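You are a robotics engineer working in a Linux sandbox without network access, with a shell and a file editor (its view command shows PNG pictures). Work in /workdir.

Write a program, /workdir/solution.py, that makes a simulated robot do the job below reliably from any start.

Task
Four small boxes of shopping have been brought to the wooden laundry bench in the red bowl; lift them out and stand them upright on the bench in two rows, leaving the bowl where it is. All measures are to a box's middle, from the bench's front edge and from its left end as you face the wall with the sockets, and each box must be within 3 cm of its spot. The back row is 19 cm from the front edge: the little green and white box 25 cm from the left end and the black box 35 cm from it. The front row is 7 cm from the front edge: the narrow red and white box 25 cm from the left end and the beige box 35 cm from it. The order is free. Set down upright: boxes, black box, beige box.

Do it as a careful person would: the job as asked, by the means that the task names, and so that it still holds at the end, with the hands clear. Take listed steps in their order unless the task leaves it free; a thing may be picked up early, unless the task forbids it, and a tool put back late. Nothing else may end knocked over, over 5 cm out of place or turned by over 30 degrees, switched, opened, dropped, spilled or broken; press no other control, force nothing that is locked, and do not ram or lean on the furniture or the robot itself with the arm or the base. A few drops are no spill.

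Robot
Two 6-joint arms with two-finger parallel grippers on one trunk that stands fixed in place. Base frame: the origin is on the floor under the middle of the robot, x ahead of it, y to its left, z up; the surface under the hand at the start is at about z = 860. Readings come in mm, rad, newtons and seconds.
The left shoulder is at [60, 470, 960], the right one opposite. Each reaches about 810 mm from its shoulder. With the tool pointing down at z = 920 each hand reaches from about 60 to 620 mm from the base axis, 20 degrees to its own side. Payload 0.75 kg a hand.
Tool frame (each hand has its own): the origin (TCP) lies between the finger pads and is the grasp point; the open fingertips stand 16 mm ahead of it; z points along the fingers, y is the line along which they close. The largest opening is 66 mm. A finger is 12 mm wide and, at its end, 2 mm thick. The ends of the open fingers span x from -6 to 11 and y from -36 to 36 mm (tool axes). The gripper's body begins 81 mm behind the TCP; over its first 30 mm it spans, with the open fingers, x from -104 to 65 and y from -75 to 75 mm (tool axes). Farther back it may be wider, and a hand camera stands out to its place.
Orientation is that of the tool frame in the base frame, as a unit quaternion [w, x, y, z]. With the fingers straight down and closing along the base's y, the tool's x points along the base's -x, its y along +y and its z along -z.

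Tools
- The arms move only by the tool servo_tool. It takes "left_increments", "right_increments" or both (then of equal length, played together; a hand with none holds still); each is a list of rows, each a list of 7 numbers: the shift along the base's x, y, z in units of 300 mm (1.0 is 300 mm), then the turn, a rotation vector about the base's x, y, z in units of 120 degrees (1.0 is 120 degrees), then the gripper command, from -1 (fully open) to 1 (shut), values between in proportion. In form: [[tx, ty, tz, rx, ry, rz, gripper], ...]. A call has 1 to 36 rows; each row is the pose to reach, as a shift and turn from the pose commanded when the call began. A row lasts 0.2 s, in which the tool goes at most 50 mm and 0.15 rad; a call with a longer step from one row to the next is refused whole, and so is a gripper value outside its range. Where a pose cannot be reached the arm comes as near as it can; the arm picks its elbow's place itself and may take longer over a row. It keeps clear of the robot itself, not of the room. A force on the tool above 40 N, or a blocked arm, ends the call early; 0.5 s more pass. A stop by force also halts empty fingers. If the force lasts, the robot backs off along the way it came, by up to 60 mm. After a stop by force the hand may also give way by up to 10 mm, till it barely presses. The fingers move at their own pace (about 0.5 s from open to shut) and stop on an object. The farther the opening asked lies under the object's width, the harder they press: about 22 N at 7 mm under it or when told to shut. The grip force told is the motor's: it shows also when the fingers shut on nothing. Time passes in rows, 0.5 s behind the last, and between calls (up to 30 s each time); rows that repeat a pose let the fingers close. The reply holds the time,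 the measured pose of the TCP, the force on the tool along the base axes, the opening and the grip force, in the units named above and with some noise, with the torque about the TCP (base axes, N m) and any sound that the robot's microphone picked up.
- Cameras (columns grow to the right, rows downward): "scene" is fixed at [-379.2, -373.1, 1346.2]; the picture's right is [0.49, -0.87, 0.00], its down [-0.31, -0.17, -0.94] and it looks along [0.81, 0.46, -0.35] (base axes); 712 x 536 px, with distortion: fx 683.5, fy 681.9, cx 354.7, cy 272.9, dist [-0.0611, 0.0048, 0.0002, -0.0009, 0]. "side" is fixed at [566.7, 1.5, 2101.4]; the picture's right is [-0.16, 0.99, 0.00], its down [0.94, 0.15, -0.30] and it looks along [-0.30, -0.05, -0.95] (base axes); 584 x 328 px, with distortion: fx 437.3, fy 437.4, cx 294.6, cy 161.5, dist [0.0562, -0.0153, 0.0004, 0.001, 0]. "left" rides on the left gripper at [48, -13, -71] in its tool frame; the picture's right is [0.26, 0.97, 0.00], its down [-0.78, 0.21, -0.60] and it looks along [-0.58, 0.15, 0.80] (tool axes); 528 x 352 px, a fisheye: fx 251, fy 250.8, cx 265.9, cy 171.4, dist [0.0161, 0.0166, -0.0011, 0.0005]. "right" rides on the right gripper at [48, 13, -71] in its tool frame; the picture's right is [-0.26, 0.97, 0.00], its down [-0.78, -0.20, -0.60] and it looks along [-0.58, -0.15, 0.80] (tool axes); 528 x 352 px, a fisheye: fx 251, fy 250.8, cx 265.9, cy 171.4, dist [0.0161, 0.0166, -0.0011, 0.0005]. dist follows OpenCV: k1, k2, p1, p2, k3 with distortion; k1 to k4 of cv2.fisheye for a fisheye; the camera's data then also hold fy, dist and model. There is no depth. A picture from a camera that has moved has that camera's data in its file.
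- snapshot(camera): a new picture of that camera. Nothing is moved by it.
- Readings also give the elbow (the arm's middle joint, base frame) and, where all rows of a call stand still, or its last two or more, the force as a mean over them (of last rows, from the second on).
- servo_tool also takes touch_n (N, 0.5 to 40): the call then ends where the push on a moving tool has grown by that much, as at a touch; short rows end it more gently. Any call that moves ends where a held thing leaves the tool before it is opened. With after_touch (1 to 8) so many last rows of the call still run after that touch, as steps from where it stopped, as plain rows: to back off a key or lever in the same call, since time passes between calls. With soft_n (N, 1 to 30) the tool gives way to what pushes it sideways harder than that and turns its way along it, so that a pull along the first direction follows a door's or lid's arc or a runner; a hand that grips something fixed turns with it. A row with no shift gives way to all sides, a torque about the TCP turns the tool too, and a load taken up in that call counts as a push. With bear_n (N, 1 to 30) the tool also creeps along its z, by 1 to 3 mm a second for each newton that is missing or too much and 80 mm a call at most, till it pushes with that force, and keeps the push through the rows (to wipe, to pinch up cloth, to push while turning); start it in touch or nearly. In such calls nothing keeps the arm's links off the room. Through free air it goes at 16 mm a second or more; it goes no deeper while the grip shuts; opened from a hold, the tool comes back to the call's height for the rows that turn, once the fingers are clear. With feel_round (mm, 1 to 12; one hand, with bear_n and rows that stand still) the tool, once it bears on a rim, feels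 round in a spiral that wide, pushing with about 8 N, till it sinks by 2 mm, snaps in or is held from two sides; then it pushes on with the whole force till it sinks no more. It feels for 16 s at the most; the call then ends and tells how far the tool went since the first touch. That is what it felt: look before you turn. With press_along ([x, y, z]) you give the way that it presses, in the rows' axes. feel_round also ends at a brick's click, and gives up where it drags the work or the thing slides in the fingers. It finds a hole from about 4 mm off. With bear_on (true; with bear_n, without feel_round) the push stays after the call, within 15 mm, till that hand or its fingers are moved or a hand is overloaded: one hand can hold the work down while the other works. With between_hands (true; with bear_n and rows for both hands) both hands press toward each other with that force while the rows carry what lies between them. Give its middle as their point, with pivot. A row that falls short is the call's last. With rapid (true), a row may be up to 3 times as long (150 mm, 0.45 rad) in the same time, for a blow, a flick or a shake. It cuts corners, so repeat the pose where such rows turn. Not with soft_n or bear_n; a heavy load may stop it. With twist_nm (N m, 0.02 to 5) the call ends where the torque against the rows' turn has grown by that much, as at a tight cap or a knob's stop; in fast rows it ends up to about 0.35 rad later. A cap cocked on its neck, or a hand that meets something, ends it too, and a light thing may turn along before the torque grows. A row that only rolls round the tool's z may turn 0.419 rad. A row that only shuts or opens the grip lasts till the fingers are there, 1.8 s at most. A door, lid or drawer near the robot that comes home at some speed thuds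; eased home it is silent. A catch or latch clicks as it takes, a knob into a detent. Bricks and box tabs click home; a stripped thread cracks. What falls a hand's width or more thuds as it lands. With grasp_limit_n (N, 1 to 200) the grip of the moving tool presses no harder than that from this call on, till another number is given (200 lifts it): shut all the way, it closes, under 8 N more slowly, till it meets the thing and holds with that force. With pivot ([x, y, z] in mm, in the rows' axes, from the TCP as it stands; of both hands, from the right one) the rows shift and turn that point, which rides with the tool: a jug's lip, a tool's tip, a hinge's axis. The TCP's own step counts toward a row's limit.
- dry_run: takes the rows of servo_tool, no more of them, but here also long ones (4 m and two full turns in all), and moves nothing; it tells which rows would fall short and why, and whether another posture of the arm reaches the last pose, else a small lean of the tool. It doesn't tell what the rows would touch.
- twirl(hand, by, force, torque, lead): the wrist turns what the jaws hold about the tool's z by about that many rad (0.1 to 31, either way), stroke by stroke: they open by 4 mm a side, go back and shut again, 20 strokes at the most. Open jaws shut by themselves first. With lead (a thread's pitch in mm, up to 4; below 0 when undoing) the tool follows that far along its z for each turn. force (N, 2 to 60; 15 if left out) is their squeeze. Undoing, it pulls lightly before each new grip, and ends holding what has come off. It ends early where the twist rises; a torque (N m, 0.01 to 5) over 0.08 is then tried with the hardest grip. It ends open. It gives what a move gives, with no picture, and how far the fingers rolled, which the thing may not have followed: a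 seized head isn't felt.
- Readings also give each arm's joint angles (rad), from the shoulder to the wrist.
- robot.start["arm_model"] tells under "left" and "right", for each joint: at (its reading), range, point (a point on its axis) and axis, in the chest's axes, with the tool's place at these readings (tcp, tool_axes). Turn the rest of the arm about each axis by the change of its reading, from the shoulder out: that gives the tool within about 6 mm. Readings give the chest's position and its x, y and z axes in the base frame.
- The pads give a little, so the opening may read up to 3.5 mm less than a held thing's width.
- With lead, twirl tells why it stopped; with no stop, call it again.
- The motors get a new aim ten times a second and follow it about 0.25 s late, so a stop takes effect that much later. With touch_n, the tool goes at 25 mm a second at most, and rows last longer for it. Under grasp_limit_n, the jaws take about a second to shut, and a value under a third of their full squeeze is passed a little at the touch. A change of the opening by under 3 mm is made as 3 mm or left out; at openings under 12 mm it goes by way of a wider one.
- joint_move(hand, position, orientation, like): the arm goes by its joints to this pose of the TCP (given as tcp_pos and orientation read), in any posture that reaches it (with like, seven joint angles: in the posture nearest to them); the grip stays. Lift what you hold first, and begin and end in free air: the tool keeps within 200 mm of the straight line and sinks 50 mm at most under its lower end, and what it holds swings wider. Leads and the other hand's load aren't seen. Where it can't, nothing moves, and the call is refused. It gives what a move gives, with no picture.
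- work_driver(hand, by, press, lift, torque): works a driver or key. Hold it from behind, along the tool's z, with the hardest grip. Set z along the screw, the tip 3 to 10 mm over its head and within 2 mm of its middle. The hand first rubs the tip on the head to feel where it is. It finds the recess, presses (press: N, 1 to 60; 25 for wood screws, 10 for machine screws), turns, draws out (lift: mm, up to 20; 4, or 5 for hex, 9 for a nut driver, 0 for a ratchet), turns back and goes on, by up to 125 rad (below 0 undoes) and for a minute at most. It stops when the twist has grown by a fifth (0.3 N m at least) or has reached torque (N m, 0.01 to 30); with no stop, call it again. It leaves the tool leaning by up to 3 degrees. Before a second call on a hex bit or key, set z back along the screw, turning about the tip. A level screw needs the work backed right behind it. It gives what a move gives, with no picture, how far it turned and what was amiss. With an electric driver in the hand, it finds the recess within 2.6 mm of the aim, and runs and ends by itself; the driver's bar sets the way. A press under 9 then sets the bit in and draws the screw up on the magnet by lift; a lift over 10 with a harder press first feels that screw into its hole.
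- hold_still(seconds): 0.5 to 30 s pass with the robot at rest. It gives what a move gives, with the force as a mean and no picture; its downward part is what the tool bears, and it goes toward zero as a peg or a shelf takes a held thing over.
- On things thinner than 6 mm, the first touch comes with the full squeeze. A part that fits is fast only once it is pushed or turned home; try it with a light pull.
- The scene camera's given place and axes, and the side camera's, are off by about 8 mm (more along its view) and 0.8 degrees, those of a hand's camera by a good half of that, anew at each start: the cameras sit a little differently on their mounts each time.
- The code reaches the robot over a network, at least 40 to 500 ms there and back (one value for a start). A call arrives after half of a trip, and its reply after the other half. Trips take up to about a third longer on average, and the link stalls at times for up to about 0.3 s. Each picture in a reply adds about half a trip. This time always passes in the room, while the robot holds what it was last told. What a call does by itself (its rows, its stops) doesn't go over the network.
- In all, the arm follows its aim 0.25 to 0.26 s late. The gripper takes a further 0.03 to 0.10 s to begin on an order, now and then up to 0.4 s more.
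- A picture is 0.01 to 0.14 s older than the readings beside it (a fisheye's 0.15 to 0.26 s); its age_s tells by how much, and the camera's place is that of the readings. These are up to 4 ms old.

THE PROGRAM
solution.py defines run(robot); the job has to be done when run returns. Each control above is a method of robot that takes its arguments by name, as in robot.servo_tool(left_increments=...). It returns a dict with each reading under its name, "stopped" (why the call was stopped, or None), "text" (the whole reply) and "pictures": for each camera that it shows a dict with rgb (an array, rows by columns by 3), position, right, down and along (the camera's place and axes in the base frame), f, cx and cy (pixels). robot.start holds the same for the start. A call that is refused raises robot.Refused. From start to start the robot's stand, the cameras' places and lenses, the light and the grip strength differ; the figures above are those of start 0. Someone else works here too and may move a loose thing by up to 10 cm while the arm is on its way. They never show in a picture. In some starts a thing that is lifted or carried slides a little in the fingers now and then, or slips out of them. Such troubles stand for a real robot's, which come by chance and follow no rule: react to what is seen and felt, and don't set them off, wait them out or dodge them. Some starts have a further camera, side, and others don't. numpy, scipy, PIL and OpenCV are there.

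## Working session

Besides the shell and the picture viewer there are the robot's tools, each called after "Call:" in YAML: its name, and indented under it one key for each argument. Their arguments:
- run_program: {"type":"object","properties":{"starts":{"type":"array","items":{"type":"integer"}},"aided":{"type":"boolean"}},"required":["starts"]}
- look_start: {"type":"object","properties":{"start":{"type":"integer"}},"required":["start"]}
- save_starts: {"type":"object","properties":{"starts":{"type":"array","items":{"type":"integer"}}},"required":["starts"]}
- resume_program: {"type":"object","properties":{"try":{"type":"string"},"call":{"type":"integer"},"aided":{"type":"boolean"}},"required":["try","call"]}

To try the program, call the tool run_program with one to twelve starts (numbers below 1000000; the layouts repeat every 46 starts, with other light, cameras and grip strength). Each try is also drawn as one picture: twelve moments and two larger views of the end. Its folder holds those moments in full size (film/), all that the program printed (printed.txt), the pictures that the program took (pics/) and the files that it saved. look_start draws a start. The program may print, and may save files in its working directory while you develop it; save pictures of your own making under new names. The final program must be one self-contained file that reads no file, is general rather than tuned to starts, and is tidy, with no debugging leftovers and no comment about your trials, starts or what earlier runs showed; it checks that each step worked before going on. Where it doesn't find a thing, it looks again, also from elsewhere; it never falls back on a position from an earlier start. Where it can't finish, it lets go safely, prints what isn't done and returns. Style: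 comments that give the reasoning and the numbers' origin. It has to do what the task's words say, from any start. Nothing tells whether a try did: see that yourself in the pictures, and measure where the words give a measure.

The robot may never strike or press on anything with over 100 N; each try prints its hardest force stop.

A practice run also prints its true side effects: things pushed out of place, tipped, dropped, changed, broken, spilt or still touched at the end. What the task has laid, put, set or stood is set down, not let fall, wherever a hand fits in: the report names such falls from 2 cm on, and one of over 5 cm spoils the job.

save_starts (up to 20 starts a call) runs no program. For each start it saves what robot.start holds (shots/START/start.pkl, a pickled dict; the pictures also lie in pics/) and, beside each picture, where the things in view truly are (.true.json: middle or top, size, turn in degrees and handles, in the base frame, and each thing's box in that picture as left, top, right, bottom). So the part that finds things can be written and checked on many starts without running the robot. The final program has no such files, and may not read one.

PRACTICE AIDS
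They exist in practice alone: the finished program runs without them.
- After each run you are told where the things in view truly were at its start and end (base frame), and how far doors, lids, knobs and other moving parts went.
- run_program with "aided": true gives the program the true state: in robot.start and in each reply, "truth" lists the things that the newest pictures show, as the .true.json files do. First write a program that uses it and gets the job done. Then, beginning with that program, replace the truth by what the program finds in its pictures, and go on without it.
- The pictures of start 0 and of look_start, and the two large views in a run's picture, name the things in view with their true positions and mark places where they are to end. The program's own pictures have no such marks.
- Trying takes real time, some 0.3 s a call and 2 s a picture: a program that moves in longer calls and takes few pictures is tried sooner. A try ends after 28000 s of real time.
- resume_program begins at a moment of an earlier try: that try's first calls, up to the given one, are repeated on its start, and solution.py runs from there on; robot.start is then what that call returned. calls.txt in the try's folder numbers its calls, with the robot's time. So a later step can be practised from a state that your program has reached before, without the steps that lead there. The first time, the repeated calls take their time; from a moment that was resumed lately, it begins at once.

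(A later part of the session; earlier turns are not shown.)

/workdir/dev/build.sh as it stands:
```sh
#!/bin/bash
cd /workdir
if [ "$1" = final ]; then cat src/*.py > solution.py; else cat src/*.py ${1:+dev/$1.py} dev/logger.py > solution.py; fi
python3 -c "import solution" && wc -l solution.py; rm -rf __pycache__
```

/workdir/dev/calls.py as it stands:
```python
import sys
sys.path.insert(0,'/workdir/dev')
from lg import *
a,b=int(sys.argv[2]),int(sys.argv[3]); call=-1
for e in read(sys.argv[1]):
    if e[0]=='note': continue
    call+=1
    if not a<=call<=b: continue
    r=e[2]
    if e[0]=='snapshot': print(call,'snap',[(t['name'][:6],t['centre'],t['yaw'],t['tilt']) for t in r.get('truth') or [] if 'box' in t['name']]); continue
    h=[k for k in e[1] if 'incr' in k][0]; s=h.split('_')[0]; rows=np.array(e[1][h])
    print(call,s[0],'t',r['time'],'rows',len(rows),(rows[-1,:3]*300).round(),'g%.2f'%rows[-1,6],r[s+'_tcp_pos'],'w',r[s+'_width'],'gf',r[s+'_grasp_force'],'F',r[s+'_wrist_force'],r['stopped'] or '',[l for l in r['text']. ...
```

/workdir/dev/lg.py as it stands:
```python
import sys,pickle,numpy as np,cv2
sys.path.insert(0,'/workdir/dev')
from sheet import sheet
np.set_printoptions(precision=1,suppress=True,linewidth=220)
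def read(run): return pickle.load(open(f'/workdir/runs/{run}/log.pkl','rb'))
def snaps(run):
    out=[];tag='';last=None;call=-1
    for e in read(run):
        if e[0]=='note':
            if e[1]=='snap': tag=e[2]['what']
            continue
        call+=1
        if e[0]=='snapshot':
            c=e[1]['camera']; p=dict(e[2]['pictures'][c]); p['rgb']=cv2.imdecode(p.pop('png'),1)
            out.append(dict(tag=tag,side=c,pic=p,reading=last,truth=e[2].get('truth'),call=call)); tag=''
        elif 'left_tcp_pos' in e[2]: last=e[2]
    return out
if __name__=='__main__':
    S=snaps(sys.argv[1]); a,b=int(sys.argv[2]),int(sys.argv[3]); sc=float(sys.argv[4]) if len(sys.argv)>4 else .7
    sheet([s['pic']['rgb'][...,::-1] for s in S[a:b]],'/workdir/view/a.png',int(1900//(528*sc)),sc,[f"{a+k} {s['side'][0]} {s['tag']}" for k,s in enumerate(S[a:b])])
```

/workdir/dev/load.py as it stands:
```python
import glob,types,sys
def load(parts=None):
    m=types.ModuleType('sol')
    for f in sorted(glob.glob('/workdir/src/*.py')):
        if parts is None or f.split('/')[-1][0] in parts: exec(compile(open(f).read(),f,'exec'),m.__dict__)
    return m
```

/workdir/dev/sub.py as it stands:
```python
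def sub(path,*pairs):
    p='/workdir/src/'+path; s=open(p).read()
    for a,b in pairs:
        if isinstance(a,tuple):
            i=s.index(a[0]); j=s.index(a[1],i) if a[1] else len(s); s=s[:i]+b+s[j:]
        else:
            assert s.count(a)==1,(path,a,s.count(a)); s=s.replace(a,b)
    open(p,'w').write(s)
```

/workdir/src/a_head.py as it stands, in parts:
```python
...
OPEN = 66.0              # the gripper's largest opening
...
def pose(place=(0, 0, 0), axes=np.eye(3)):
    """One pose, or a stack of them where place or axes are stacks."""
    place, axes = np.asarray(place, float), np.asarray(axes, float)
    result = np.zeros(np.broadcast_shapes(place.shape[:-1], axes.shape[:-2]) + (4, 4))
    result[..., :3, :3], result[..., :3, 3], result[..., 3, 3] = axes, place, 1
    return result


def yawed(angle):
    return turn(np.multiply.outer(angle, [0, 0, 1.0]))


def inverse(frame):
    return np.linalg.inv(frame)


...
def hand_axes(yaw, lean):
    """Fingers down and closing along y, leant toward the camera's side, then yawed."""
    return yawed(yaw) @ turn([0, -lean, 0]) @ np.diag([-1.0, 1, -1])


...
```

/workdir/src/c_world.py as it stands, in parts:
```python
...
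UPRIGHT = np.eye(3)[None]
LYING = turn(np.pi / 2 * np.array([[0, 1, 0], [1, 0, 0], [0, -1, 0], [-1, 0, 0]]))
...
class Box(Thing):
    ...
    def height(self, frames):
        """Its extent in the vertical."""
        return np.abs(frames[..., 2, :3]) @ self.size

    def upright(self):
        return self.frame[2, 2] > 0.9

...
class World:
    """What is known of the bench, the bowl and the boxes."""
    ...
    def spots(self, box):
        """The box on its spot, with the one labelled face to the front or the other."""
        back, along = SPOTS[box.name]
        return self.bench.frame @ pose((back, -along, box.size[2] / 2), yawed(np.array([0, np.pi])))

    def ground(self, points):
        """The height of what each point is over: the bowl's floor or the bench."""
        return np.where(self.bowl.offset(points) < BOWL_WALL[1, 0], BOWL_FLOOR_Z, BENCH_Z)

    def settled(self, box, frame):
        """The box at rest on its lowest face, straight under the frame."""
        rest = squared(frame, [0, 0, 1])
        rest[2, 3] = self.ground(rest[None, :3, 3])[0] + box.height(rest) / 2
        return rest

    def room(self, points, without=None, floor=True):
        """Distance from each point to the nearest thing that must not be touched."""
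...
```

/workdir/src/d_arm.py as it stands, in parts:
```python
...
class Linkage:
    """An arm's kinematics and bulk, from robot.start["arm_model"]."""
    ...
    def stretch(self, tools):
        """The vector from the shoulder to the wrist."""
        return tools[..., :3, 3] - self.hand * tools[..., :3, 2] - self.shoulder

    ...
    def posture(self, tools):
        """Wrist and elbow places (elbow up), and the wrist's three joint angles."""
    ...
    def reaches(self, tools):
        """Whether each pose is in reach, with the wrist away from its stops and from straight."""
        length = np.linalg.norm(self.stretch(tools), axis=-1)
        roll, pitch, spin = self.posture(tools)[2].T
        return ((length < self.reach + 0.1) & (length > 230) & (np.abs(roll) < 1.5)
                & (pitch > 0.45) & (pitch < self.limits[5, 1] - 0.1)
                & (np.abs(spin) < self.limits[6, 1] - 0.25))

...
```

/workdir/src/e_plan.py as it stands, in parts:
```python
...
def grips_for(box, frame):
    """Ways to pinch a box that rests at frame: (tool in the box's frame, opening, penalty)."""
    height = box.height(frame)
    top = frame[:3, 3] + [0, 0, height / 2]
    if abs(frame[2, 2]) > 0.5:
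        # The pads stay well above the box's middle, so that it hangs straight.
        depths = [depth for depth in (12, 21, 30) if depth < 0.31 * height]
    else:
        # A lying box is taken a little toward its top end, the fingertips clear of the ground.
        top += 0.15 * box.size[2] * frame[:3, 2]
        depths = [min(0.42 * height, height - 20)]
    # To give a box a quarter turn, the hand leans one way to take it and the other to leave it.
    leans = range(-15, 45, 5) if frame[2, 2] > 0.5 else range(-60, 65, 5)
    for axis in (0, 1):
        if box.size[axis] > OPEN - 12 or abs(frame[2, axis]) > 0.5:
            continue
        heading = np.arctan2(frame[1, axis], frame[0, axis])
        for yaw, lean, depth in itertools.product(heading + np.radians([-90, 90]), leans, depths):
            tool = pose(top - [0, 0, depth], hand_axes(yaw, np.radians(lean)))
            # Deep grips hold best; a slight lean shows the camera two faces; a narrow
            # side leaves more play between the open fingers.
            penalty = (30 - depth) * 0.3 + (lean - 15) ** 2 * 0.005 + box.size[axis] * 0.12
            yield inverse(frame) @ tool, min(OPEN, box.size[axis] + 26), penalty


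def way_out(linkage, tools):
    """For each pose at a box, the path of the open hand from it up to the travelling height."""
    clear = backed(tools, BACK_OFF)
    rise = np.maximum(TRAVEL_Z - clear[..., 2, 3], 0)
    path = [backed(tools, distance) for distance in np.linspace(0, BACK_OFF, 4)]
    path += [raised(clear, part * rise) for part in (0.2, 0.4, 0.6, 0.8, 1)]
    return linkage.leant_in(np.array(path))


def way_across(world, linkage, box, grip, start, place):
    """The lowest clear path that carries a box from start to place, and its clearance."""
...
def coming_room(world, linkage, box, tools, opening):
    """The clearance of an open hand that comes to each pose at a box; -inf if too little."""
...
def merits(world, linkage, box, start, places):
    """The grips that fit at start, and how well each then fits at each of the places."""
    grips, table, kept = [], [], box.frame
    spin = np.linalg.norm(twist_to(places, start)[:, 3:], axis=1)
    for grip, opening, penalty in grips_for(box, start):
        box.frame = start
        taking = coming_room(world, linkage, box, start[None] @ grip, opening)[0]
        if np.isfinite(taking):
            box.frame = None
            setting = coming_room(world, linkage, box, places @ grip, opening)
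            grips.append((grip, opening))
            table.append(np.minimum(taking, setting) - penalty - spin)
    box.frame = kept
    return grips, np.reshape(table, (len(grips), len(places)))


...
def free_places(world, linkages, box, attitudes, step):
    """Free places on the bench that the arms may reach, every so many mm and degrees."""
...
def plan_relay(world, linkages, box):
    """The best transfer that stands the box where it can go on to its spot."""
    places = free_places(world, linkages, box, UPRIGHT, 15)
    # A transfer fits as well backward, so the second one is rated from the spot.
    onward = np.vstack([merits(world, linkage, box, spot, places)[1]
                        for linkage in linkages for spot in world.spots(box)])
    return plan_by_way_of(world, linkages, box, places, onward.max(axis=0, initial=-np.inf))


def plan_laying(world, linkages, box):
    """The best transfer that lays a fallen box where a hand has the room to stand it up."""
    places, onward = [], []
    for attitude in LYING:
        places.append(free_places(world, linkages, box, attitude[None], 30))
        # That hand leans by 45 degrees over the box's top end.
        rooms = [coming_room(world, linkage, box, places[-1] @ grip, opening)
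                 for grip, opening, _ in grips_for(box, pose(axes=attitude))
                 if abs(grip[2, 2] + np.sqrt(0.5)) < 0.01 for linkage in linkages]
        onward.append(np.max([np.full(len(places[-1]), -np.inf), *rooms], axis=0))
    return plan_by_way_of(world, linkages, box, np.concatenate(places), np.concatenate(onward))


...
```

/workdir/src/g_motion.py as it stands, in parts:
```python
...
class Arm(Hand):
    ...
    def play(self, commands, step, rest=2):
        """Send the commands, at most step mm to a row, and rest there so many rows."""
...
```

```bash
cd /workdir; export OMP_NUM_THREADS=1; cat > /tmp/t.py <<'E'
import sys,pickle,time
sys.path.insert(0,'/workdir/dev')
from load import *
import numpy as np
S=load('abcde')
np.set_printoptions(precision=2,suppress=True,linewidth=200)
st=pickle.load(open('shots/0/start.pkl','rb'))
L=[S.Linkage(h,st) for h in('left','right')]
print(L[0].limits.T, L[0].upper,L[0].fore,L[0].hand,L[0].shoulder)
d=100
w=S.World(); w.bench.frame=S.pose((201,330+d,860)); w.bowl.frame=S.pose((360,-250+d,860)); B={b.name:b for b in w.boxes}
for b in w.boxes: b.frame=w.spots(b)[0]
b=B['beige']; b.frame=w.settled(b,S.pose((251,288,0),S.yawed(np.radians(143-90))@S.LYING[3])); print(b.frame)
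for grip,op,pen in list(S.grips_for(b,b.frame))[::3]:
    T=b.frame@grip; l=L[0]
    print('%.0f'%np.degrees(np.arcsin(-T[2,0])),T[:3,2],l.reaches(T[None]),l.posture(T[None])[2],np.linalg.norm(l.stretch(T)).round(),l.room(w,T[None],op,b),S.coming_room(w,l,b,T[None],op), l.reaches(S.way_out(l,T))*1)
E
python3 /tmp/t.py
```

```text
[[-3.05 -1.82  0.    0.03 -3.05 -1.83 -3.05]
 [ 3.05  1.22  0.    3.11  3.05  2.2   3.05]] 305.8177725378302 300.00858321054744 199.71684956457736 [ 59.9 469.8 959.8]
[[  0.6   0.   -0.8 251. ]
 [  0.8   0.    0.6 288. ]
 [  0.   -1.    0.  895. ]
 [  0.    0.    0.    1. ]]
-60 [-0.69  0.52 -0.5 ] [ True] [[-0.07  1.9  -0.06]] 423.0 [-26.46] [-inf] [1 1 1 0 0 0 0 0 0]
-45 [-0.56  0.43 -0.71] [ True] [[-0.06  1.7  -0.06]] 398.0 [-18.42] [-inf] [1 1 1 1 1 1 0 0 0]
-30 [-0.4   0.3  -0.87] [ True] [[-0.04  1.47 -0.07]] 366.0 [-7.29] [-inf] [1 1 1 1 1 1 1 1 1]
-15 [-0.21  0.16 -0.97] [ True] [[-0.03  1.24 -0.09]] 329.0 [11.13] [11.13] [1 1 1 1 1 1 1 1 1]
-0 [ 0.  0. -1.] [ True] [[ 0.    0.99 -0.12]] 286.0 [26.23] [22.] [1 1 1 1 1 1 1 1 1]
15 [ 0.21 -0.16 -0.97] [ True] [[ 0.06  0.72 -0.19]] 239.0 [29.45] [22.] [1 1 1 1 1 1 1 1 1]
30 [ 0.4  -0.3  -0.87] [False] [[ 0.24  0.43 -0.4 ]] 188.0 [32.] [-inf] [0 0 0 0 0 1 1 1 1]
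45 [ 0.56 -0.43 -0.71] [False] [[ 1.27  0.2  -1.46]] 137.0 [35.85] [-inf] [0 0 0 0 0 0 0 1 1]
60 [ 0.69 -0.52 -0.5 ] [False] [[ 2.48  0.56 -2.76]] 90.0 [15.8] [-inf] [0 0 0 0 0 0 0 0 0]
-50 [ 0.61 -0.46 -0.64] [False] [[1.91 0.25 1.02]] 121.0 [21.76] [-inf] [0 0 0 0 0 0 0 0 1]
-35 [ 0.46 -0.35 -0.82] [False] [[0.4  0.33 2.58]] 171.0 [37.23] [-inf] [0 0 0 0 0 0 1 1 1]
-20 [ 0.27 -0.21 -0.94] [False] [[0.1  0.63 2.91]] 222.0 [40.41] [-inf] [0 0 0 0 0 0 0 0 0]
-5 [ 0.07 -0.05 -1.  ] [False] [[0.01 0.9  3.  ]] 270.0 [34.67] [-inf] [0 0 0 0 0 0 0 0 0]
10 [-0.14  0.1  -0.98] [False] [[-0.02  1.16  3.04]] 315.0 [20.78] [-inf] [0 0 0 0 0 0 0 0 0]
25 [-0.34  0.25 -0.91] [False] [[-0.04  1.4   3.07]] 354.0 [-0.44] [-inf] [0 0 0 0 0 0 0 0 0]
40 [-0.51  0.39 -0.77] [False] [[-0.05  1.62  3.08]] 388.0 [-14.1] [-inf] [0 0 0 0 0 0 0 0 0]
55 [-0.65  0.49 -0.57] [False] [[-0.06  1.84  3.08]] 415.0 [-23.47] [-inf] [0 0 0 0 0 0 0 0 0]
```

```bash
cd /workdir; export OMP_NUM_THREADS=1; sed -i '/^for grip/,$d' /tmp/t.py; cat >> /tmp/t.py <<'E'
f0=S.plan_by_way_of
def f1(w,L,b,places,onward):
    print(len(places),np.isfinite(onward).sum()); 
    for k in np.argsort(-onward)[:5]: print(places[k][:3,3],places[k][:3,2],onward[k])
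    return f0(w,L,b,places,onward)
S.plan_by_way_of=f1
g0=S.whole_room
def g1(w,b,s,t):
    r=g0(w,b,s,t); print('   whole',t.place[:3,3],t.place[:3,2],(s@t.grip)[:3,2],t.merit,r,S.way_across(w,t.linkage,b,t.grip,s,t.place)[1]); return r
S.whole_room=g1
print(S.plan_laying(w,L,b))
E
python3 /tmp/t.py | tail -18
```

```text
[[-3.05 -1.82  0.    0.03 -3.05 -1.83 -3.05]
 [ 3.05  1.22  0.    3.11  3.05  2.2   3.05]] 305.8177725378302 300.00858321054744 199.71684956457736 [ 59.9 469.8 959.8]
[[  0.6   0.   -0.8 251. ]
 [  0.8   0.    0.6 288. ]
 [  0.   -1.    0.  895. ]
 [  0.    0.    0.    1. ]]
72 2
[276.  80. 895.] [-1. -0.  0.] 18.798860237636205
[276.  80. 895.] [-1.  0.  0.] 18.798860237636205
[276.  80. 875.] [-1. -0.  0.] -inf
[276.  50. 875.] [-1. -0.  0.] -inf
[276.  80. 875.] [1. 0. 0.] -inf
(None, -inf)
```

```bash
cd /workdir; cat > /tmp/e5.py <<'E'
import sys; sys.path.insert(0,'/workdir/dev')
from sub import sub
sub('e_plan.py',
(('''    height = box.height(frame)
    top = ''','def way_out'),'''    height = box.height(frame)
    if abs(frame[2, 2]) > 0.7:
        # The pads stay well above the box's middle, so that it hangs straight; deep grips hold best.
        holds = [(depth, 0, 0.3 * (30 - depth)) for depth in (12, 21, 30) if depth < 0.31 * height]
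    else:
        # A lying box is best taken toward its top end, with the fingertips clear of the ground.
        holds = [(min(0.42 * height, height - 20), part * box.size[2], penalty)
                 for part, penalty in ((0.2, 0), (0, 3), (-0.25, 5), (0.35, 5))]
    # To give a box a quarter turn, the hand leans one way to take it and the other to leave it.
    leans = range(-15, 45, 5) if frame[2, 2] > 0.9 else range(-60, 65, 10)
    for axis, sign in itertools.product((0, 1), (1, -1)):
        closing = sign * frame[:3, axis]
        if box.size[axis] > OPEN - 12 or abs(closing[2]) > 0.6:
            continue
        for lean, (depth, shift, penalty) in itertools.product(leans, holds):
            place = frame[:3, 3] + shift * frame[:3, 2]
            place += (np.array([0, 0, 1]) - closing[2] * closing) * (height / 2 - depth)
            axes = hand_axes(np.arctan2(-closing[0], closing[1]), np.radians(lean))
            axes = Rotation.align_vectors(closing, axes[:, 1])[0].as_matrix() @ axes
            # A slight lean shows the camera two faces; a narrow side leaves the fingers more play.
            penalty += (lean - 15) ** 2 * 0.005 + box.size[axis] * 0.12
            yield inverse(frame) @ pose(place, axes), min(OPEN, box.size[axis] + 26), penalty


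'''),
('''            table.append(np.minimum(taking, setting) - penalty - spin)''',
'''            flatness = 25 * (1 + (places @ grip)[:, 2, 2]) ** 2      # a flat hand sags the most
            table.append(np.minimum(taking, setting) - penalty - spin - flatness)'''),
('''    places = free_places(world, linkages, box, UPRIGHT, 15)
''','''    # A box that stands is handed from arm to arm; one that lies has mostly fallen near the spots.
    places = (free_places(world, linkages, box, UPRIGHT, 15) if box.upright()
              else free_places(world, linkages[:1], box, UPRIGHT, 30))
'''),
('''free_places(world, linkages, box, attitude[None], 30)''','''free_places(world, linkages[:1], box, attitude[None], 30)'''),
('''        # That hand leans by 45 degrees over the box's top end.
        rooms = [coming_room(world, linkage, box, places[-1] @ grip, opening)
                 for grip, opening, _ in grips_for(box, pose(axes=attitude))
                 if abs(grip[2, 2] + np.sqrt(0.5)) < 0.01 for linkage in linkages]''',
'''        # That hand leans by 40 or 50 degrees over the box's top end.
        rooms = [coming_room(world, linkages[0], box, places[-1] @ grip, opening)
                 for grip, opening, _ in grips_for(box, pose(axes=attitude))
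                 if -0.8 < grip[2, 2] < -0.6 and grip[2, 3] > 1]'''))
E
python3 /tmp/e5.py; export OMP_NUM_THREADS=1 OPENBLAS_NUM_THREADS=1; (timeout 560 python3 dev/lyingplan.py 1 14 > /tmp/r1.txt 2>&1 & timeout 560 python3 dev/lyingplan.py 2 14 > /tmp/r2.txt 2>&1; wait); cat /tmp/r1.txt /tmp/r2.txt
```

```text
d50 green at [270. 224. 895.] up[ 0.  0. -1.] top 0 bench gap 54: | l r15 9.] y4 l60>[290. 240. 885.] y0 l-30 8s | l r22 9.] y0 l40>[391. 134. 909.] y90 l-50 1s
d100 red at [295. 175. 885.] up[-1. -0.  0.] top -101 bench gap 56: | l r22  y-101 l10>[396. 326. 889.] y-90 l10 36s | l r22  y-90 l-30>[267. 180. 944.] y-0 l60 1s
d50 red at [442. 112. 920.] up[-0.  0. -1.] top 0 bench gap 12: | l r20 ] y-71 l50>[321. 184. 885.] y-120 l-40 32s | l r22 ] y60 l-40>[271. 134. 944.] y-90 l50 1s
d100 red at [351.  30. 885.] up[-1.  0.  0.] top 159 bench gap 1: NONE
d50 green at [ 365. -120.  889.] up[ 0. -1. -0.] top -114 bowl gap 1: NONE
d50 green at [ 398. -176.  876.] up[ 1. -0. -0.] top -33 bowl gap 26: NONE
d0 green at [420. 131. 872.] up[-1. -0.  0.] top 173 bench gap 28: | l r14 ] y-7 l-10>[382. 220. 880.] y0 l-10 9s | l r13 0.] y0 l40>[252. 224. 909.] y30 l-50 9s
d0 red at [241.  23. 885.] up[-0.  1.  0.] top 11 bench gap 61: | l r19  y-169 l30>[243. 158. 944.] y-150 l-60 29s
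d50 beige at [285.  70. 895.] up[ 0.  1. -0.] top 50 bench gap 5: | l r12 .] y50 l10>[264. 248. 901.] y60 l10 5s | l r22  y-120 l40>[271. 297. 930.] y-150 l-50 6s
d100 beige at [329.  95. 895.] up[ 0. -1.  0.] top -128 bench gap 4: NONE
d50 green at [414. 193. 885.] up[ 0. -1.  0.] top 164 bench gap 35: | l r22 ] y-16 l10>[322. 300. 889.] y-0 l10 8s | l r22 .] y-0 l40>[391. 134. 909.] y90 l-50 1s
d0 black at [284. 116. 895.] up[-0. -1.  0.] top -110 bench gap 161: | l r22 .] y70 l40>[391. -14. 945.] y90 l-50 1s
d100 beige at [291. -72. 914.] up[ 0.  0. -1.] top -127 bowl gap 2: NONE
d100 red at [306.  88. 885.] up[-0.  1. -0.] top 126 bench gap 5: | l r22 ] y-54 l20>[384. 371. 889.] y-60 l20 28s | l r22 ] y-60 l40>[271. 184. 944.] y90 l-50 1s
d100 red at [ 411. -154.  889.] up[0. 1. 0.] top -44 bowl gap 12: | r r13 ] y-44 l20>[246. 134. 889.] y90 l20 31s | l r22 ] y-90 l40>[271. 184. 944.] y90 l-50 1s
d100 green at [272.  16. 872.] up[ 1. -0. -0.] top -102 bench gap 0: NONE
d100 red at [307. 262. 885.] up[ 0. -1.  0.] top 77 bench gap 97: | l r22  y-103 l40>[366. 346. 944.] y-90 l-50 33s
d50 green at [ 262. -149.  876.] up[-1. -0.  0.] top 176 bowl gap 2: NONE
d50 green at [ 350. -142.  889.] up[0. 1. 0.] top 87 bowl gap 5: NONE
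d50 black at [336. 199. 895.] up[ 0. -1. -0.] top -116 bench gap 106: | l r22 .] y64 l40>[391.  36. 930.] y90 l-50 1s
d50 red at [364. 133. 920.] up[-0.  0. -1.] top 0 bench gap 33: | l r22  y-133 l50>[351. 214. 885.] y-120 l-40 30s | l r22  y-120 l40>[424. 297. 944.] y-120 l-50 29s
d50 black at [398.  37. 910.] up[ 0. -0. -1.] top 108 bench gap 46: | l r16 ] y-36 l40>[296. 223. 895.] y-120 l-50 9s | l r22  y-120 l40>[273. 265. 930.] y-120 l-50 10s
d0 green at [302. 164. 872.] up[-1. -0. -0.] top 130 bench gap 19: | l r11 ] y-50 l10>[389. 262. 880.] y-60 l10 6s | l r13 ] y-60 l40>[360. 246. 909.] y-150 l-50 9s
d0 black at [242. 114. 895.] up[-0.  1. -0.] top 91 bench gap 168: | l r22 ] y-89 l40>[391. -14. 930.] y90 l-50 1s
d100 black at [317.  62. 895.] up[-0.  1.  0.] top 44 bench gap 26: | l r22  y-136 l40>[273. 345. 930.] y-120 l-50 11s
d100 black at [303. 107. 895.] up[-0.  1. -0.] top 172 bench gap 89: | l r22 .] y-8 l40>[391.  86. 930.] y90 l-50 1s
d100 beige at [252. -95. 914.] up[-0. -0. -1.] top 176 bowl gap 1: NONE
d100 beige at [251. 288. 895.] up[ 0. -1. -0.] top 143 bench gap 42: | l r22 ] y-37 l10>[386. 307. 901.] y-60 l10 4s | l r22 ] y-60 l40>[331. 347. 930.] y-150 l-50 5s
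```

```bash
cd /workdir; dev/build.sh dropper
```

```text
1620 solution.py
```

Call:
run_program:
  starts: [45,46,47,48]
  aided: true

```text
start 45: the program ran to its end; ended at 661 s after 202 calls; force stops 0; side effects: plasters box tipped; floss box tipped; black dye box tipped; black dye box was dropped, not set down; floss box was dropped, not set down; floss box was let fall 9 cm into its place; picture: runs/010_start45/film.png
truly, at the start (base frame, mm): laces box middle [315.0, -110.0, 924.0], turned -90.0 degrees; floss box middle [405.0, -110.0, 899.0], turned -90.0 degrees; black dye box middle [405.0, -200.0, 914.0], turned -90.0 degrees; plasters box middle [315.0, -200.0, 914.0], turned -90.0 degrees; washing up bowl middle [360.0, -200.0, 935.0], turned 0.0 degrees; comb middle [520.0, 20.0, 862.0], turned -90.0 degrees; mouth guard middle [530.0, -170.0, 865.0], turned -90.0 degrees; folded glasses middle [570.0, 240.0, 881.0], turned -90.0 degrees; wristwatch middle [620.0, 70.0, 865.0], turned -90.0 degrees; laundry bench left top drawer middle [399.0, 75.0, 659.0], slid to 0.0 (shut 0.0, open 390.0); toothbrush middle [620.0, -192.0, 869.0], turned -180.0 degrees
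truly, at the end (base frame, mm): laces box middle [266.0, 130.0, 920.0], turned 179.0 degrees; laundry bench top [441.0, -520.0, 860.0], turned -90.0 degrees; floss box middle [329.0, 129.0, 872.0], turned -157.0 degrees; black dye box middle [348.0, -204.0, 909.0], turned -90.0 degrees; plasters box middle [271.0, -200.0, 879.0], turned -90.0 degrees; folded glasses middle [570.0, 240.0, 881.0], turned -90.0 degrees; washing up bowl middle [360.0, -200.0, 935.0], turned 0.0 degrees; comb middle [520.0, 20.0, 862.0], turned -90.0 degrees; rechargeable battery middle [565.0, -390.0, 885.0], turned -90.0 degrees; rechargeable battery middle [580.0, -430.0, 885.0], turned -90.0 degrees; rechargeable battery middle [580.0, -350.0, 885.0], turned -90.0 degrees; wristwatch middle [620.0, 70.0, 865.0], turned -90.0 degrees; handkerchief middle [554.0, -565.0, 861.0], its own corners [[469.0, -476.0, 862.0], [465.0, -639.0, 862.0], [629.0, -649.0, 861.0], [634.0, -484.0, 862.0]], 100% lying open; sponge middle [642.0, 321.0, 876.0]; ultrasonic cleaner start button middle [712.0, 150.0, 915.0], slid to -0.0 (shut 0.0, open 3.0); electric toothbrush head middle [676.0, -625.0, 1065.0], turned to -0.0 degrees (shut 0.0, open 360.0)
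truly, parts that move: laundry bench left top drawer slides from 0 (shut) to 390 (open) mm: 0 at the start, 0 to 0 on the way, 0 at the end; bathroom door handle turns from 0 (shut) to 40 (open) degrees: -0 at the start, -0 to -0 on the way, -0 at the end; bathroom door turns from 0 (shut) to 100 (open) degrees: 92 at the start, 92 to 92 on the way, 92 at the end; ultraviolet steriliser start button slides from 0 (shut) to 3 (open) mm: -0 at the start, -0 to -0 on the way, -0 at the end; battery charger contact lid turns from 0 (shut) to 160 (open) degrees: -0 at the start, -0 to -0 on the way, -0 at the end; ultraviolet steriliser lid turns from 0 (shut) to 100 (open) degrees: -0 at the start, -0 to -0 on the way, -0 at the end; electric toothbrush head turns from 0 (shut) to 360 (open) degrees: -0 at the start, -0 to -0 on the way, -0 at the end; ultrasonic cleaner start button slides from 0 (shut) to 3 (open) mm: -0 at the start, -0 to -0 on the way, -0 at the end
Trying again: test drop at [ 407. -199. 1131.].
Trying again: test drop at [ 316. -111. 1021.].
Trying again: the black box is not where it was.
Trying again: a box slipped out of the right hand.
Trying again: a box slipped out of the right hand.
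Not done (what is left was not found, or has no safe grip); boxes not on their spots: black, green, beige.

start 46: the program ran to its end; ended at 333 s after 93 calls; force stops 0; side effects: black dye box tipped; black dye box was dropped, not set down; black dye box was let fall 21 cm into its place; picture: runs/010_start46/film.png
truly, at the start (base frame, mm): laces box middle [315.0, -160.0, 924.0], turned -90.0 degrees; laundry bench top [441.0, -570.0, 860.0], turned -90.0 degrees; floss box middle [405.0, -160.0, 899.0], turned -90.0 degrees; black dye box middle [405.0, -250.0, 914.0], turned -90.0 degrees; plasters box middle [315.0, -250.0, 914.0], turned -90.0 degrees; washing up bowl middle [360.0, -250.0, 935.0], turned 0.0 degrees; comb middle [520.0, -30.0, 862.0], turned -90.0 degrees; mouth guard middle [530.0, -220.0, 865.0], turned -90.0 degrees; folded glasses middle [570.0, 190.0, 881.0], turned -90.0 degrees; wristwatch middle [620.0, 20.0, 865.0], turned -90.0 degrees; toothbrush middle [620.0, -242.0, 869.0], turned -180.0 degrees; rechargeable battery middle [580.0, -400.0, 885.0], turned -90.0 degrees; rechargeable battery middle [565.0, -440.0, 885.0], turned -90.0 degrees; laundry bench left top drawer middle [399.0, 25.0, 659.0], slid to 0.0 (shut 0.0, open 390.0)
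truly, at the end (base frame, mm): laces box middle [315.0, -160.0, 924.0], turned -90.0 degrees; laundry bench top [441.0, -570.0, 860.0], turned -90.0 degrees; floss box middle [392.0, 75.0, 895.0], turned -90.0 degrees; black dye box middle [306.0, 37.0, 885.0], turned -130.0 degrees; plasters box middle [315.0, -250.0, 914.0], turned -90.0 degrees; washing up bowl middle [360.0, -250.0, 935.0], turned 0.0 degrees; bathroom door handle middle [240.0, 659.0, 1009.0], turned to -0.0 degrees (shut 0.0, open 40.0); mouth guard middle [530.0, -220.0, 865.0], turned -90.0 degrees; bathroom door middle [559.0, 670.0, 1032.0], turned to 92.0 degrees (shut 0.0, open 100.0); comb middle [520.0, -30.0, 862.0], turned -90.0 degrees; rechargeable battery middle [580.0, -400.0, 885.0], turned -90.0 degrees; toothbrush middle [620.0, -242.0, 869.0], turned -180.0 degrees; rechargeable battery middle [565.0, -440.0, 885.0], turned -90.0 degrees; folded glasses middle [570.0, 190.0, 881.0], turned -90.0 degrees; rechargeable battery middle [580.0, -480.0, 885.0], turned -90.0 degrees; sponge middle [642.0, 271.0, 876.0]
truly, parts that move: laundry bench left top drawer slides from 0 (shut) to 390 (open) mm: 0 at the start, 0 to 0 on the way, 0 at the end; bathroom door handle turns from 0 (shut) to 40 (open) degrees: -0 at the start, -0 to -0 on the way, -0 at the end; bathroom door turns from 0 (shut) to 100 (open) degrees: 92 at the start, 92 to 92 on the way, 92 at the end; ultraviolet steriliser start button slides from 0 (shut) to 3 (open) mm: -0 at the start, -0 to -0 on the way, -0 at the end; ultrasonic cleaner start button slides from 0 (shut) to 3 (open) mm: -0 at the start, -0 to -0 on the way, -0 at the end; ultraviolet steriliser lid turns from 0 (shut) to 100 (open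) degrees: -0 at the start, -0 to -0 on the way, -0 at the end; ultrasonic cleaner lid turns from 0 (shut) to 100 (open) degrees: -0 at the start, -0 to -0 on the way, -0 at the end
Trying again: test drop at [ 391.  -19. 1102.].
Not done (what is left was not found, or has no safe grip); boxes not on their spots: black, red, beige.

start 47: the program ran to its end; ended at 682 s after 259 calls; force stops 0; side effects: black dye box tipped; black dye box was dropped, not set down; picture: runs/010_start47/film.png
truly, at the start (base frame, mm): laces box middle [315.0, -60.0, 924.0], turned -90.0 degrees; laundry bench top [441.0, -470.0, 860.0], turned -90.0 degrees; floss box middle [405.0, -60.0, 899.0], turned -90.0 degrees; black dye box middle [405.0, -150.0, 914.0], turned -90.0 degrees; plasters box middle [315.0, -150.0, 914.0], turned -90.0 degrees; washing up bowl middle [360.0, -150.0, 935.0], turned 0.0 degrees; comb middle [520.0, 70.0, 862.0], turned -90.0 degrees; folded glasses middle [570.0, 290.0, 881.0], turned -90.0 degrees; rechargeable battery middle [580.0, -300.0, 885.0], turned -90.0 degrees; wristwatch middle [620.0, 120.0, 865.0], turned -90.0 degrees; toothbrush middle [620.0, -142.0, 869.0], turned -180.0 degrees; laundry bench left top drawer middle [399.0, 125.0, 659.0], slid to 0.0 (shut 0.0, open 390.0); ultrasonic cleaner start button middle [712.0, 200.0, 915.0], slid to -0.0 (shut 0.0, open 3.0); ultraviolet steriliser start button middle [707.0, -140.0, 900.0], slid to -0.0 (shut 0.0, open 3.0); sponge middle [642.0, 371.0, 876.0]
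truly, at the end (base frame, mm): laces box middle [271.0, 183.0, 920.0], turned 180.0 degrees; floss box middle [390.0, 178.0, 895.0], turned 90.0 degrees; black dye box middle [417.0, -191.0, 914.0], turned 126.0 degrees; plasters box middle [269.0, 78.0, 910.0], turned -91.0 degrees; washing up bowl middle [360.0, -150.0, 935.0], turned 0.0 degrees; rechargeable battery middle [580.0, -300.0, 885.0], turned -90.0 degrees; rechargeable battery middle [565.0, -340.0, 885.0], turned -90.0 degrees; mouth guard middle [530.0, -120.0, 865.0], turned -90.0 degrees; rechargeable battery middle [580.0, -380.0, 885.0], turned -90.0 degrees; toothbrush middle [620.0, -142.0, 869.0], turned -180.0 degrees; bathroom door handle middle [240.0, 759.0, 1009.0], turned to -0.0 degrees (shut 0.0, open 40.0); folded glasses middle [570.0, 290.0, 881.0], turned -90.0 degrees; ultraviolet steriliser start button middle [707.0, -140.0, 900.0], slid to -0.0 (shut 0.0, open 3.0); handkerchief middle [554.0, -515.0, 861.0], its own corners [[469.0, -426.0, 862.0], [465.0, -589.0, 862.0], [629.0, -599.0, 861.0], [634.0, -434.0, 862.0]], 100% lying open; battery charger contact lid middle [755.0, -320.0, 930.0], turned to -0.0 degrees (shut 0.0, open 160.0); battery charger middle [752.0, -320.0, 896.0], turned -90.0 degrees
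truly, parts that move: laundry bench left top drawer slides from 0 (shut) to 390 (open) mm: 0 at the start, 0 to 0 on the way, 0 at the end; ultrasonic cleaner start button slides from 0 (shut) to 3 (open) mm: -0 at the start, -0 to -0 on the way, -0 at the end; ultraviolet steriliser start button slides from 0 (shut) to 3 (open) mm: -0 at the start, -0 to -0 on the way, -0 at the end; bathroom door handle turns from 0 (shut) to 40 (open) degrees: -0 at the start, -0 to -0 on the way, -0 at the end; bathroom door turns from 0 (shut) to 100 (open) degrees: 92 at the start, 92 to 92 on the way, 92 at the end; battery charger contact lid turns from 0 (shut) to 160 (open) degrees: -0 at the start, -0 to -0 on the way, -0 at the end; ultraviolet steriliser lid turns from 0 (shut) to 100 (open) degrees: -0 at the start, -0 to -0 on the way, -0 at the end; ultrasonic cleaner lid turns from 0 (shut) to 100 (open) degrees: -0 at the start, -0 to -0 on the way, -0 at the end
Trying again: test drop at [ 406. -151. 1024.].
Trying again: test drop at [ 325.  -21. 1152.].
Trying again: test drop at [ 390.  179. 1051.].
Not done (what is left was not found, or has no safe grip); boxes not on their spots: black.

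start 48: the program ran to its end; ended at 555 s after 189 calls; force stops 0; side effects: laces box was dropped, not set down; laces box was let fall 19 cm into its place; picture: runs/010_start48/film.png
truly, at the start (base frame, mm): laces box middle [315.0, -110.0, 924.0], turned -90.0 degrees; laundry bench top [441.0, -520.0, 860.0], turned -90.0 degrees; floss box middle [405.0, -110.0, 899.0], turned -90.0 degrees; black dye box middle [405.0, -200.0, 914.0], turned -90.0 degrees; plasters box middle [315.0, -200.0, 914.0], turned -90.0 degrees; washing up bowl middle [360.0, -200.0, 935.0], turned 0.0 degrees; mouth guard middle [529.0, -170.0, 865.0], turned -90.0 degrees; comb middle [520.0, 20.0, 862.0], turned -90.0 degrees; toothbrush middle [620.0, -193.0, 869.0], turned 180.0 degrees; folded glasses middle [570.0, 240.0, 881.0], turned -90.0 degrees; wristwatch middle [620.0, 70.0, 865.0], turned -90.0 degrees; laundry bench left top drawer middle [399.0, 75.0, 659.0], slid to 0.0 (shut 0.0, open 390.0)
truly, at the end (base frame, mm): laces box middle [277.0, -115.0, 928.0], turned -94.0 degrees; laundry bench top [441.0, -520.0, 860.0], turned -90.0 degrees; floss box middle [390.0, 126.0, 895.0], turned -90.0 degrees; black dye box middle [389.0, 26.0, 910.0], turned -91.0 degrees; plasters box middle [268.0, 29.0, 910.0], turned -90.0 degrees; washing up bowl middle [360.0, -200.0, 935.0], turned 0.0 degrees; bathroom door handle middle [240.0, 709.0, 1009.0], turned to -0.0 degrees (shut 0.0, open 40.0); mouth guard middle [529.0, -170.0, 865.0], turned -90.0 degrees; door latch bolt middle [146.0, 706.0, 1009.0], slid to -0.0 (shut 0.0, open 9.0); folded glasses middle [570.0, 240.0, 881.0], turned -90.0 degrees; comb middle [520.0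, 20.0, 862.0], turned -90.0 degrees; bathroom door middle [559.0, 720.0, 1032.0], turned to 92.0 degrees (shut 0.0, open 100.0); sponge middle [643.0, 321.0, 876.0]; toothbrush middle [620.0, -193.0, 869.0], turned 180.0 degrees
truly, parts that move: laundry bench left top drawer slides from 0 (shut) to 390 (open) mm: 0 at the start, 0 to 0 on the way, 0 at the end; bathroom door handle turns from 0 (shut) to 40 (open) degrees: -0 at the start, -0 to -0 on the way, -0 at the end; door latch bolt slides from 0 (shut) to 9 (open) mm: -0 at the start, -0 to -0 on the way, -0 at the end; bathroom door turns from 0 (shut) to 100 (open) degrees: 92 at the start, 92 to 92 on the way, 92 at the end; ultraviolet steriliser start button slides from 0 (shut) to 3 (open) mm: -0 at the start, -0 to -0 on the way, -0 at the end; battery charger contact lid turns from 0 (shut) to 160 (open) degrees: -0 at the start, -0 to -0 on the way, -0 at the end; ultraviolet steriliser lid turns from 0 (shut) to 100 (open) degrees: -0 at the start, -0 to -0 on the way, -0 at the end; ultrasonic cleaner start button slides from 0 (shut) to 3 (open) mm: -0 at the start, -0 to -0 on the way, -0 at the end
Trying again: test drop at [ 321. -114. 1140.].
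Trying again: the green box is not where it was.
Not done (what is left was not found, or has no safe grip); boxes not on their spots: red.
```

```bash
cd /workdir; for r in 45 46 47 48; do echo == $r; python3 dev/show.py 010_start$r txrH | grep -v '!! call.*heard' | cut -c1-190; done
```

```text
== 45
[18] t=44 black right room 22 [ 406. -195.  952.] y90 l15 -> [247.  75. 948.] y90 l15
   ** [31] ('test drop at [ 407. -199. 1131.]',)
      recover black true [348.0, -204.0, 909.0] tilt 64 high [89.] err [  4.   8. -20.] up [-1.  0.  0.] votes [0.0, 0.0, 0.0]
      recover beige true [271.0, -200.0, 879.0] tilt 90 high [30.] err [1. 5. 0.] up [-1.  0.  0.] votes [-0.01, 0.0, 0.68]
[38] t=107 red right room 22 [ 315. -107.  954.] y90 l35 -> [271. 129. 950.] y90 l35
   ** [51] ('test drop at [ 316. -111. 1021.]',)
      recover black true [348.0, -204.0, 909.0] tilt 64 high [89.] err [-24.  -0. -11.] up [-0.3 -0.1  1. ] votes [0.0, 0.0, 0.0]
      recover red true [308.0, -115.0, 924.0] tilt 0 high [120.] err [1. 4. 0.] up [0. 0. 1.] votes [1.17, 0.0, 0.13]
[58] t=167 black right room 20 [ 331. -205.  923.] y87 l14 -> [258.  85. 937.] y90 l20
   ** [62] ('the black box is not where it was',)
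      recover black true [348.0, -204.0, 909.0] tilt 64 high [89.] NOT FOUND
      recover black true [348.0, -204.0, 909.0] tilt 64 high [89.] err [ 1.  4. -1.] up [-0.9 -0.   0.4] votes [1.65, 1.76, 1.74]
[75] t=234 red right room 22 [ 309. -113.  954.] y93 l15 -> [258.  59. 950.] y45 l15
   !! call 88 stopped in row 8 (right hand): the held thing left the tool; the commanded pose is now the 
   ** [88] ('a box slipped out of the right hand',)
      recover red true [302.0, -121.0, 924.0] tilt 0 high [120.] err [-1.  2. -0.] up [0. 0. 1.] votes [1.44, 0.0, 0.06]
[95] t=297 red right room 22 [ 301. -119.  954.] y91 l15 -> [272.  56. 950.] y45 l15
[118] t=363 red left room 22 [272.  54. 950.] y-45 l15 -> [267. 125. 950.] y-90 l15
[143] t=414 green right room 22 [ 405. -107.  922.] y90 l20 -> [363.  72. 918.] y60 l20
  #55 hand w23.8 change [0. 0. 0. 0. 0. 0.] tilt 0 err [-1.  3. 26.] truetilt 6
   !! call 159 stopped in row 29 (right hand): the held thing left the tool; the commanded pose is now th 
   ** [159] ('a box slipped out of the right hand',)
      recover green true [329.0, 129.0, 872.0] tilt 90 high [25.] err [-0.  2.  0.] up [-1.  0. -0.] votes [0.25, 0.24, 0.11]
      recover black true [348.0, -204.0, 909.0] tilt 64 high [89.] NOT FOUND
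      recover green true [329.0, 129.0, 872.0] tilt 90 high [25.] NOT FOUND
      recover beige true [271.0, -200.0, 879.0] tilt 90 high [30.] err [-28.   4.   0.] up [-1.  0.  0.] votes [0.09, 0.0, 1.58]
      recover black true [348.0, -204.0, 909.0] tilt 64 high [89.] NOT FOUND
      recover green true [329.0, 129.0, 872.0] tilt 90 high [25.] err [-1.  2.  0.] up [-1.  0. -0.] votes [0.0, 0.14, 0.23]
      recover black true [348.0, -204.0, 909.0] tilt 64 high [89.] err [ 2.  4. -2.] up [-0.9 -0.   0.4] votes [1.74, 1.76, 1.74]
      recover black true [348.0, -204.0, 909.0] tilt 64 high [89.] err [ 1.  4. -2.] up [-0.9 -0.   0.4] votes [1.72, 1.73, 1.75]
      recover green true [329.0, 129.0, 872.0] tilt 90 high [25.] NOT FOUND
      recover beige true [271.0, -200.0, 879.0] tilt 90 high [30.] err [ 3.  4. -0.] up [-1.  0.  0.] votes [0.0, 0.0, 0.76]
      recover green true [329.0, 129.0, 872.0] tilt 90 high [25.] err [-0.  2.  0.] up [-1.  0. -0.] votes [0.0, 0.15, 0.23]
   ** [202] ('what is left was not found, or has no safe grip',)
end t=660 calls 202 pictures 74
== 46
[18] t=45 black right room 19 [ 403. -248.  952.] y-90 l-10 -> [390. -24. 948.] y-91 l-10
   ** [33] ('test drop at [ 391.  -19. 1102.]',)
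      recover black true [308.0, 44.0, 885.0] tilt 90 high [50.] err [-2. -0.  0.] up [-1.  0. -0.] votes [0.82, -0.01, 0.42]
[40] t=92 green right room 10 [ 403. -159.  922.] y90 l40 -> [392.  76. 918.] y90 l40
      recover black true [306.0, 37.0, 885.0] tilt 90 high [50.] err [ 0. -0.  0.] up [-1.  0. -0.] votes [1.31, 1.62, 1.32]
      recover red true [315.0, -160.0, 924.0] tilt 0 high [120.] NOT FOUND
      recover beige true [315.0, -250.0, 914.0] tilt 0 high [100.] NOT FOUND
      recover red true [315.0, -160.0, 924.0] tilt 0 high [120.] err [-3. -1. -0.] up [0. 0. 1.] votes [1.07, 0.0, 0.04]
      recover beige true [315.0, -250.0, 914.0] tilt 0 high [100.] err [-3.  0. -0.] up [0. 0. 1.] votes [0.34, 0.0, 0.0]
      recover black true [306.0, 37.0, 885.0] tilt 90 high [50.] err [-0. -1.  0.] up [-1.  0. -0.] votes [1.37, 1.42, 1.3]
      recover red true [315.0, -160.0, 924.0] tilt 0 high [120.] NOT FOUND
      recover beige true [315.0, -250.0, 914.0] tilt 0 high [100.] NOT FOUND
      recover red true [315.0, -160.0, 924.0] tilt 0 high [120.] err [-2. -1. -0.] up [0. 0. 1.] votes [1.11, 0.0, 0.03]
      recover beige true [315.0, -250.0, 914.0] tilt 0 high [100.] err [-3. -0. -0.] up [0. 0. 1.] votes [0.4, 0.0, 0.0]
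   ** [93] ('what is left was not found, or has no safe grip',)
end t=333 calls 93 pictures 35
== 47
[18] t=40 black right room 20 [ 412. -144.  952.] y91 l20 -> [249. 105. 948.] y75 l20
   ** [31] ('test drop at [ 406. -151. 1024.]',)
      recover black true [397.0, -156.0, 914.0] tilt 0 high [100.] err [7. 6. 0.] up [0. 0. 1.] votes [0.89, 0.0, -0.0]
[38] t=93 black right room 17 [ 404. -150.  952.] y-96 l20 -> [249. 106. 948.] y76 l20
  #19 hand w48.6 change [-0.8 -0.1  2.6 -0.  -1.  -0. ] tilt 16 err [ 6.  3. -2.] truetilt 16
   ** [53] ('test drop at [ 325.  -21. 1152.]',)
      recover black true [417.0, -191.0, 914.0] tilt 180 high [100.] NOT FOUND
      recover black true [417.0, -191.0, 914.0] tilt 180 high [100.] err [ 5.  3. -0.] up [ 0.  0. -1.] votes [-0.01, 0.0, 1.23]
[66] t=174 red right room 22 [318. -59. 954.] y91 l25 -> [248. 119. 950.] y76 l25
[89] t=242 red left room 22 [249. 119. 950.] y-14 l15 -> [274. 175. 950.] y-89 l15
[114] t=302 green right room 16 [407. -58. 922.] y91 l10 -> [246.  93. 918.] y75 l10
[139] t=376 green left room 21 [244.  94. 918.] y75 l-5 -> [391. 178. 918.] y90 l-5
   ** [156] ('test drop at [ 390.  179. 1051.]',)
      recover green true [419.0, 239.0, 885.0] tilt 90 high [50.] err [ 2.  2. -0.] up [ 0. -1. -0.] votes [-0.18, -0.04, 0.36]
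[163] t=440 green left room 22 [421. 241. 889.] y65 l30 -> [247. 348. 889.] y60 l30
  #59 hand w23.9 change [-0.1  0.2 -2.1  0.  -0.8  0.2] tilt 87 err [ 3.  3. -1.] truetilt 88
  #60 hand w23.9 change [ 0.  -0.  -0.3 -0.2  0.4  0.1] tilt 90 err [ 3.  2. -0.] truetilt 91
      recover green true [244.0, 347.0, 885.0] tilt 90 high [50.] err [ 1.  1. -0.] up [ 0. -1. -0.] votes [-0.02, -0.02, 0.53]
[192] t=516 green left room 21 [252. 360. 889.] y60 l-40 -> [393. 183. 909.] y-90 l50
  #69 hand w23.9 change [-0.8  0.5 -2.6  0.1  1.1  0.4] tilt 89 err [2. 2. 1.] truetilt 90
      recover green true [390.0, 178.0, 895.0] tilt 0 high [70.] err [ 3.  1. -0.] up [0. 0. 1.] votes [0.59, 0.0, 0.17]
[222] t=586 beige right room 14 [ 318. -149.  952.] y-90 l-15 -> [273.  80. 948.] y-90 l-15
      recover black true [417.0, -191.0, 914.0] tilt 180 high [100.] err [ 1.  3. -0.] up [ 0.  0. -1.] votes [-0.0, 0.0, 1.07]
      recover black true [417.0, -191.0, 914.0] tilt 180 high [100.] err [ 2.  3. -0.] up [ 0.  0. -1.] votes [-0.01, 0.0, 1.11]
   ** [259] ('what is left was not found, or has no safe grip',)
end t=681 calls 259 pictures 88
== 48
[18] t=40 black right room 21 [ 411. -195.  952.] y91 l15 -> [262.  69. 948.] y91 l15
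[42] t=109 black left room 22 [257.  70. 930.] y-90 l15 -> [394.  30. 930.] y-89 l15
[67] t=156 red right room 22 [ 318. -108.  954.] y91 l15 -> [276.  62. 950.] y46 l15
   ** [84] ('test drop at [ 321. -114. 1140.]',)
      recover red true [277.0, -115.0, 928.0] tilt 33 high [128.] err [-1.  4. -3.] up [ 0.  -0.5  0.9] votes [-0.34, 0.23, 0.37]
[91] t=233 green right room 22 [ 407. -106.  922.] y90 l20 -> [260.  76. 918.] y76 l20
[116] t=304 green left room 22 [261.  75. 909.] y-104 l15 -> [389. 132. 909.] y-89 l15
   ** [122] ('the green box is not where it was',)
      recover green true [259.0, 74.0, 895.0] tilt 0 high [70.] err [0. 3. 0.] up [0. 0. 1.] votes [0.49, 0.0, 0.11]
[129] t=357 green left room 22 [259.  77. 909.] y-105 l15 -> [389. 133. 909.] y-89 l15
[152] t=414 beige right room 20 [ 319. -196.  952.] y-90 l-5 -> [271.  32. 948.] y-89 l-5
      recover red true [277.0, -115.0, 928.0] tilt 33 high [128.] err [-0.  5. -5.] up [0.5 0.  0.9] votes [0.0, 0.25, 0.3]
      recover red true [277.0, -115.0, 928.0] tilt 33 high [128.] err [ 0.  5. -4.] up [ 0.  -0.5  0.9] votes [0.0, 0.27, 0.31]
   ** [189] ('what is left was not found, or has no safe grip',)
end t=555 calls 189 pictures 62
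```

```bash
cd /workdir; python3 dev/show.py 010_start45 p 12-14,53-55,56-58 0.9; python3 dev/calls.py 010_start45 86 88 | cut -c1-200;  python3 dev/calls.py 010_start45 155 159 | cut -c1-200
```

```text
86 snap [('laces ', [308.0, -115.0, 924.0], -90.0, 0), ('floss ', [405.0, -110.0, 899.0], -90.0, 0), ('black ', [348.0, -204.0, 909.0], -90.0, 64), ('plaste', [271.0, -200.0, 879.0], -90.0, 90)]
87 r t 279.3 rows 7 [0. 0. 0.] g1.00 [309.7, -114.8, 951.5] w 49.0 gf 10.3 F [1.5, -0.1, 6.8]  ["right joints allow a turn about the tool's z of: [3.84, -2.269]"]
88 r t 282.1 rows 18 [  1.  -2. 197.] g1.00 [310.4, -115.3, 1035.0] w 25.5 gf 0.0 F [0.1, -1.2, -1.2] stopped in row 8 (right hand): the held thing left the tool; the commanded pose is now the measure
155 snap [('laces ', [266.0, 130.0, 920.0], 179.0, 0), ('floss ', [405.0, -110.0, 899.0], -90.0, 0), ('black ', [348.0, -204.0, 909.0], -90.0, 64), ('plaste', [271.0, -200.0, 879.0], -90.0, 90)]
156 r t 466.9 rows 7 [0. 0. 0.] g1.00 [404.9, -109.0, 918.9] w 24.1 gf 10.2 F [-4.5, -4.2, 3.0]  ["right joints allow a turn about the tool's z of: [4.014, -1.92]"]
157 r t 471.3 rows 19 [  0.  -1. 198.] g1.00 [404.3, -107.9, 1113.0] w 23.8 gf 9.7 F [-17.4, -14.2, -13.8]  ["right joints allow a turn about the tool's z of: [3.84, -2.094]"]
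158 snap [('laces ', [266.0, 130.0, 920.0], 179.0, 0), ('floss ', [403.0, -109.0, 1065.0], -89.0, 6), ('black ', [348.0, -204.0, 909.0], -90.0, 64), ('plaste', [271.0, -200.0, 879.0], -90.0, 90)]
159 r t 478.8 rows 33 [ -43.  180. -160.] g1.00 [362.6, 70.5, 982.4] w 0.0 gf 21.9 F [-7.9, -14.1, -7.1] stopped in row 29 (right hand): the held thing left the tool; the commanded pose is now the mea
```

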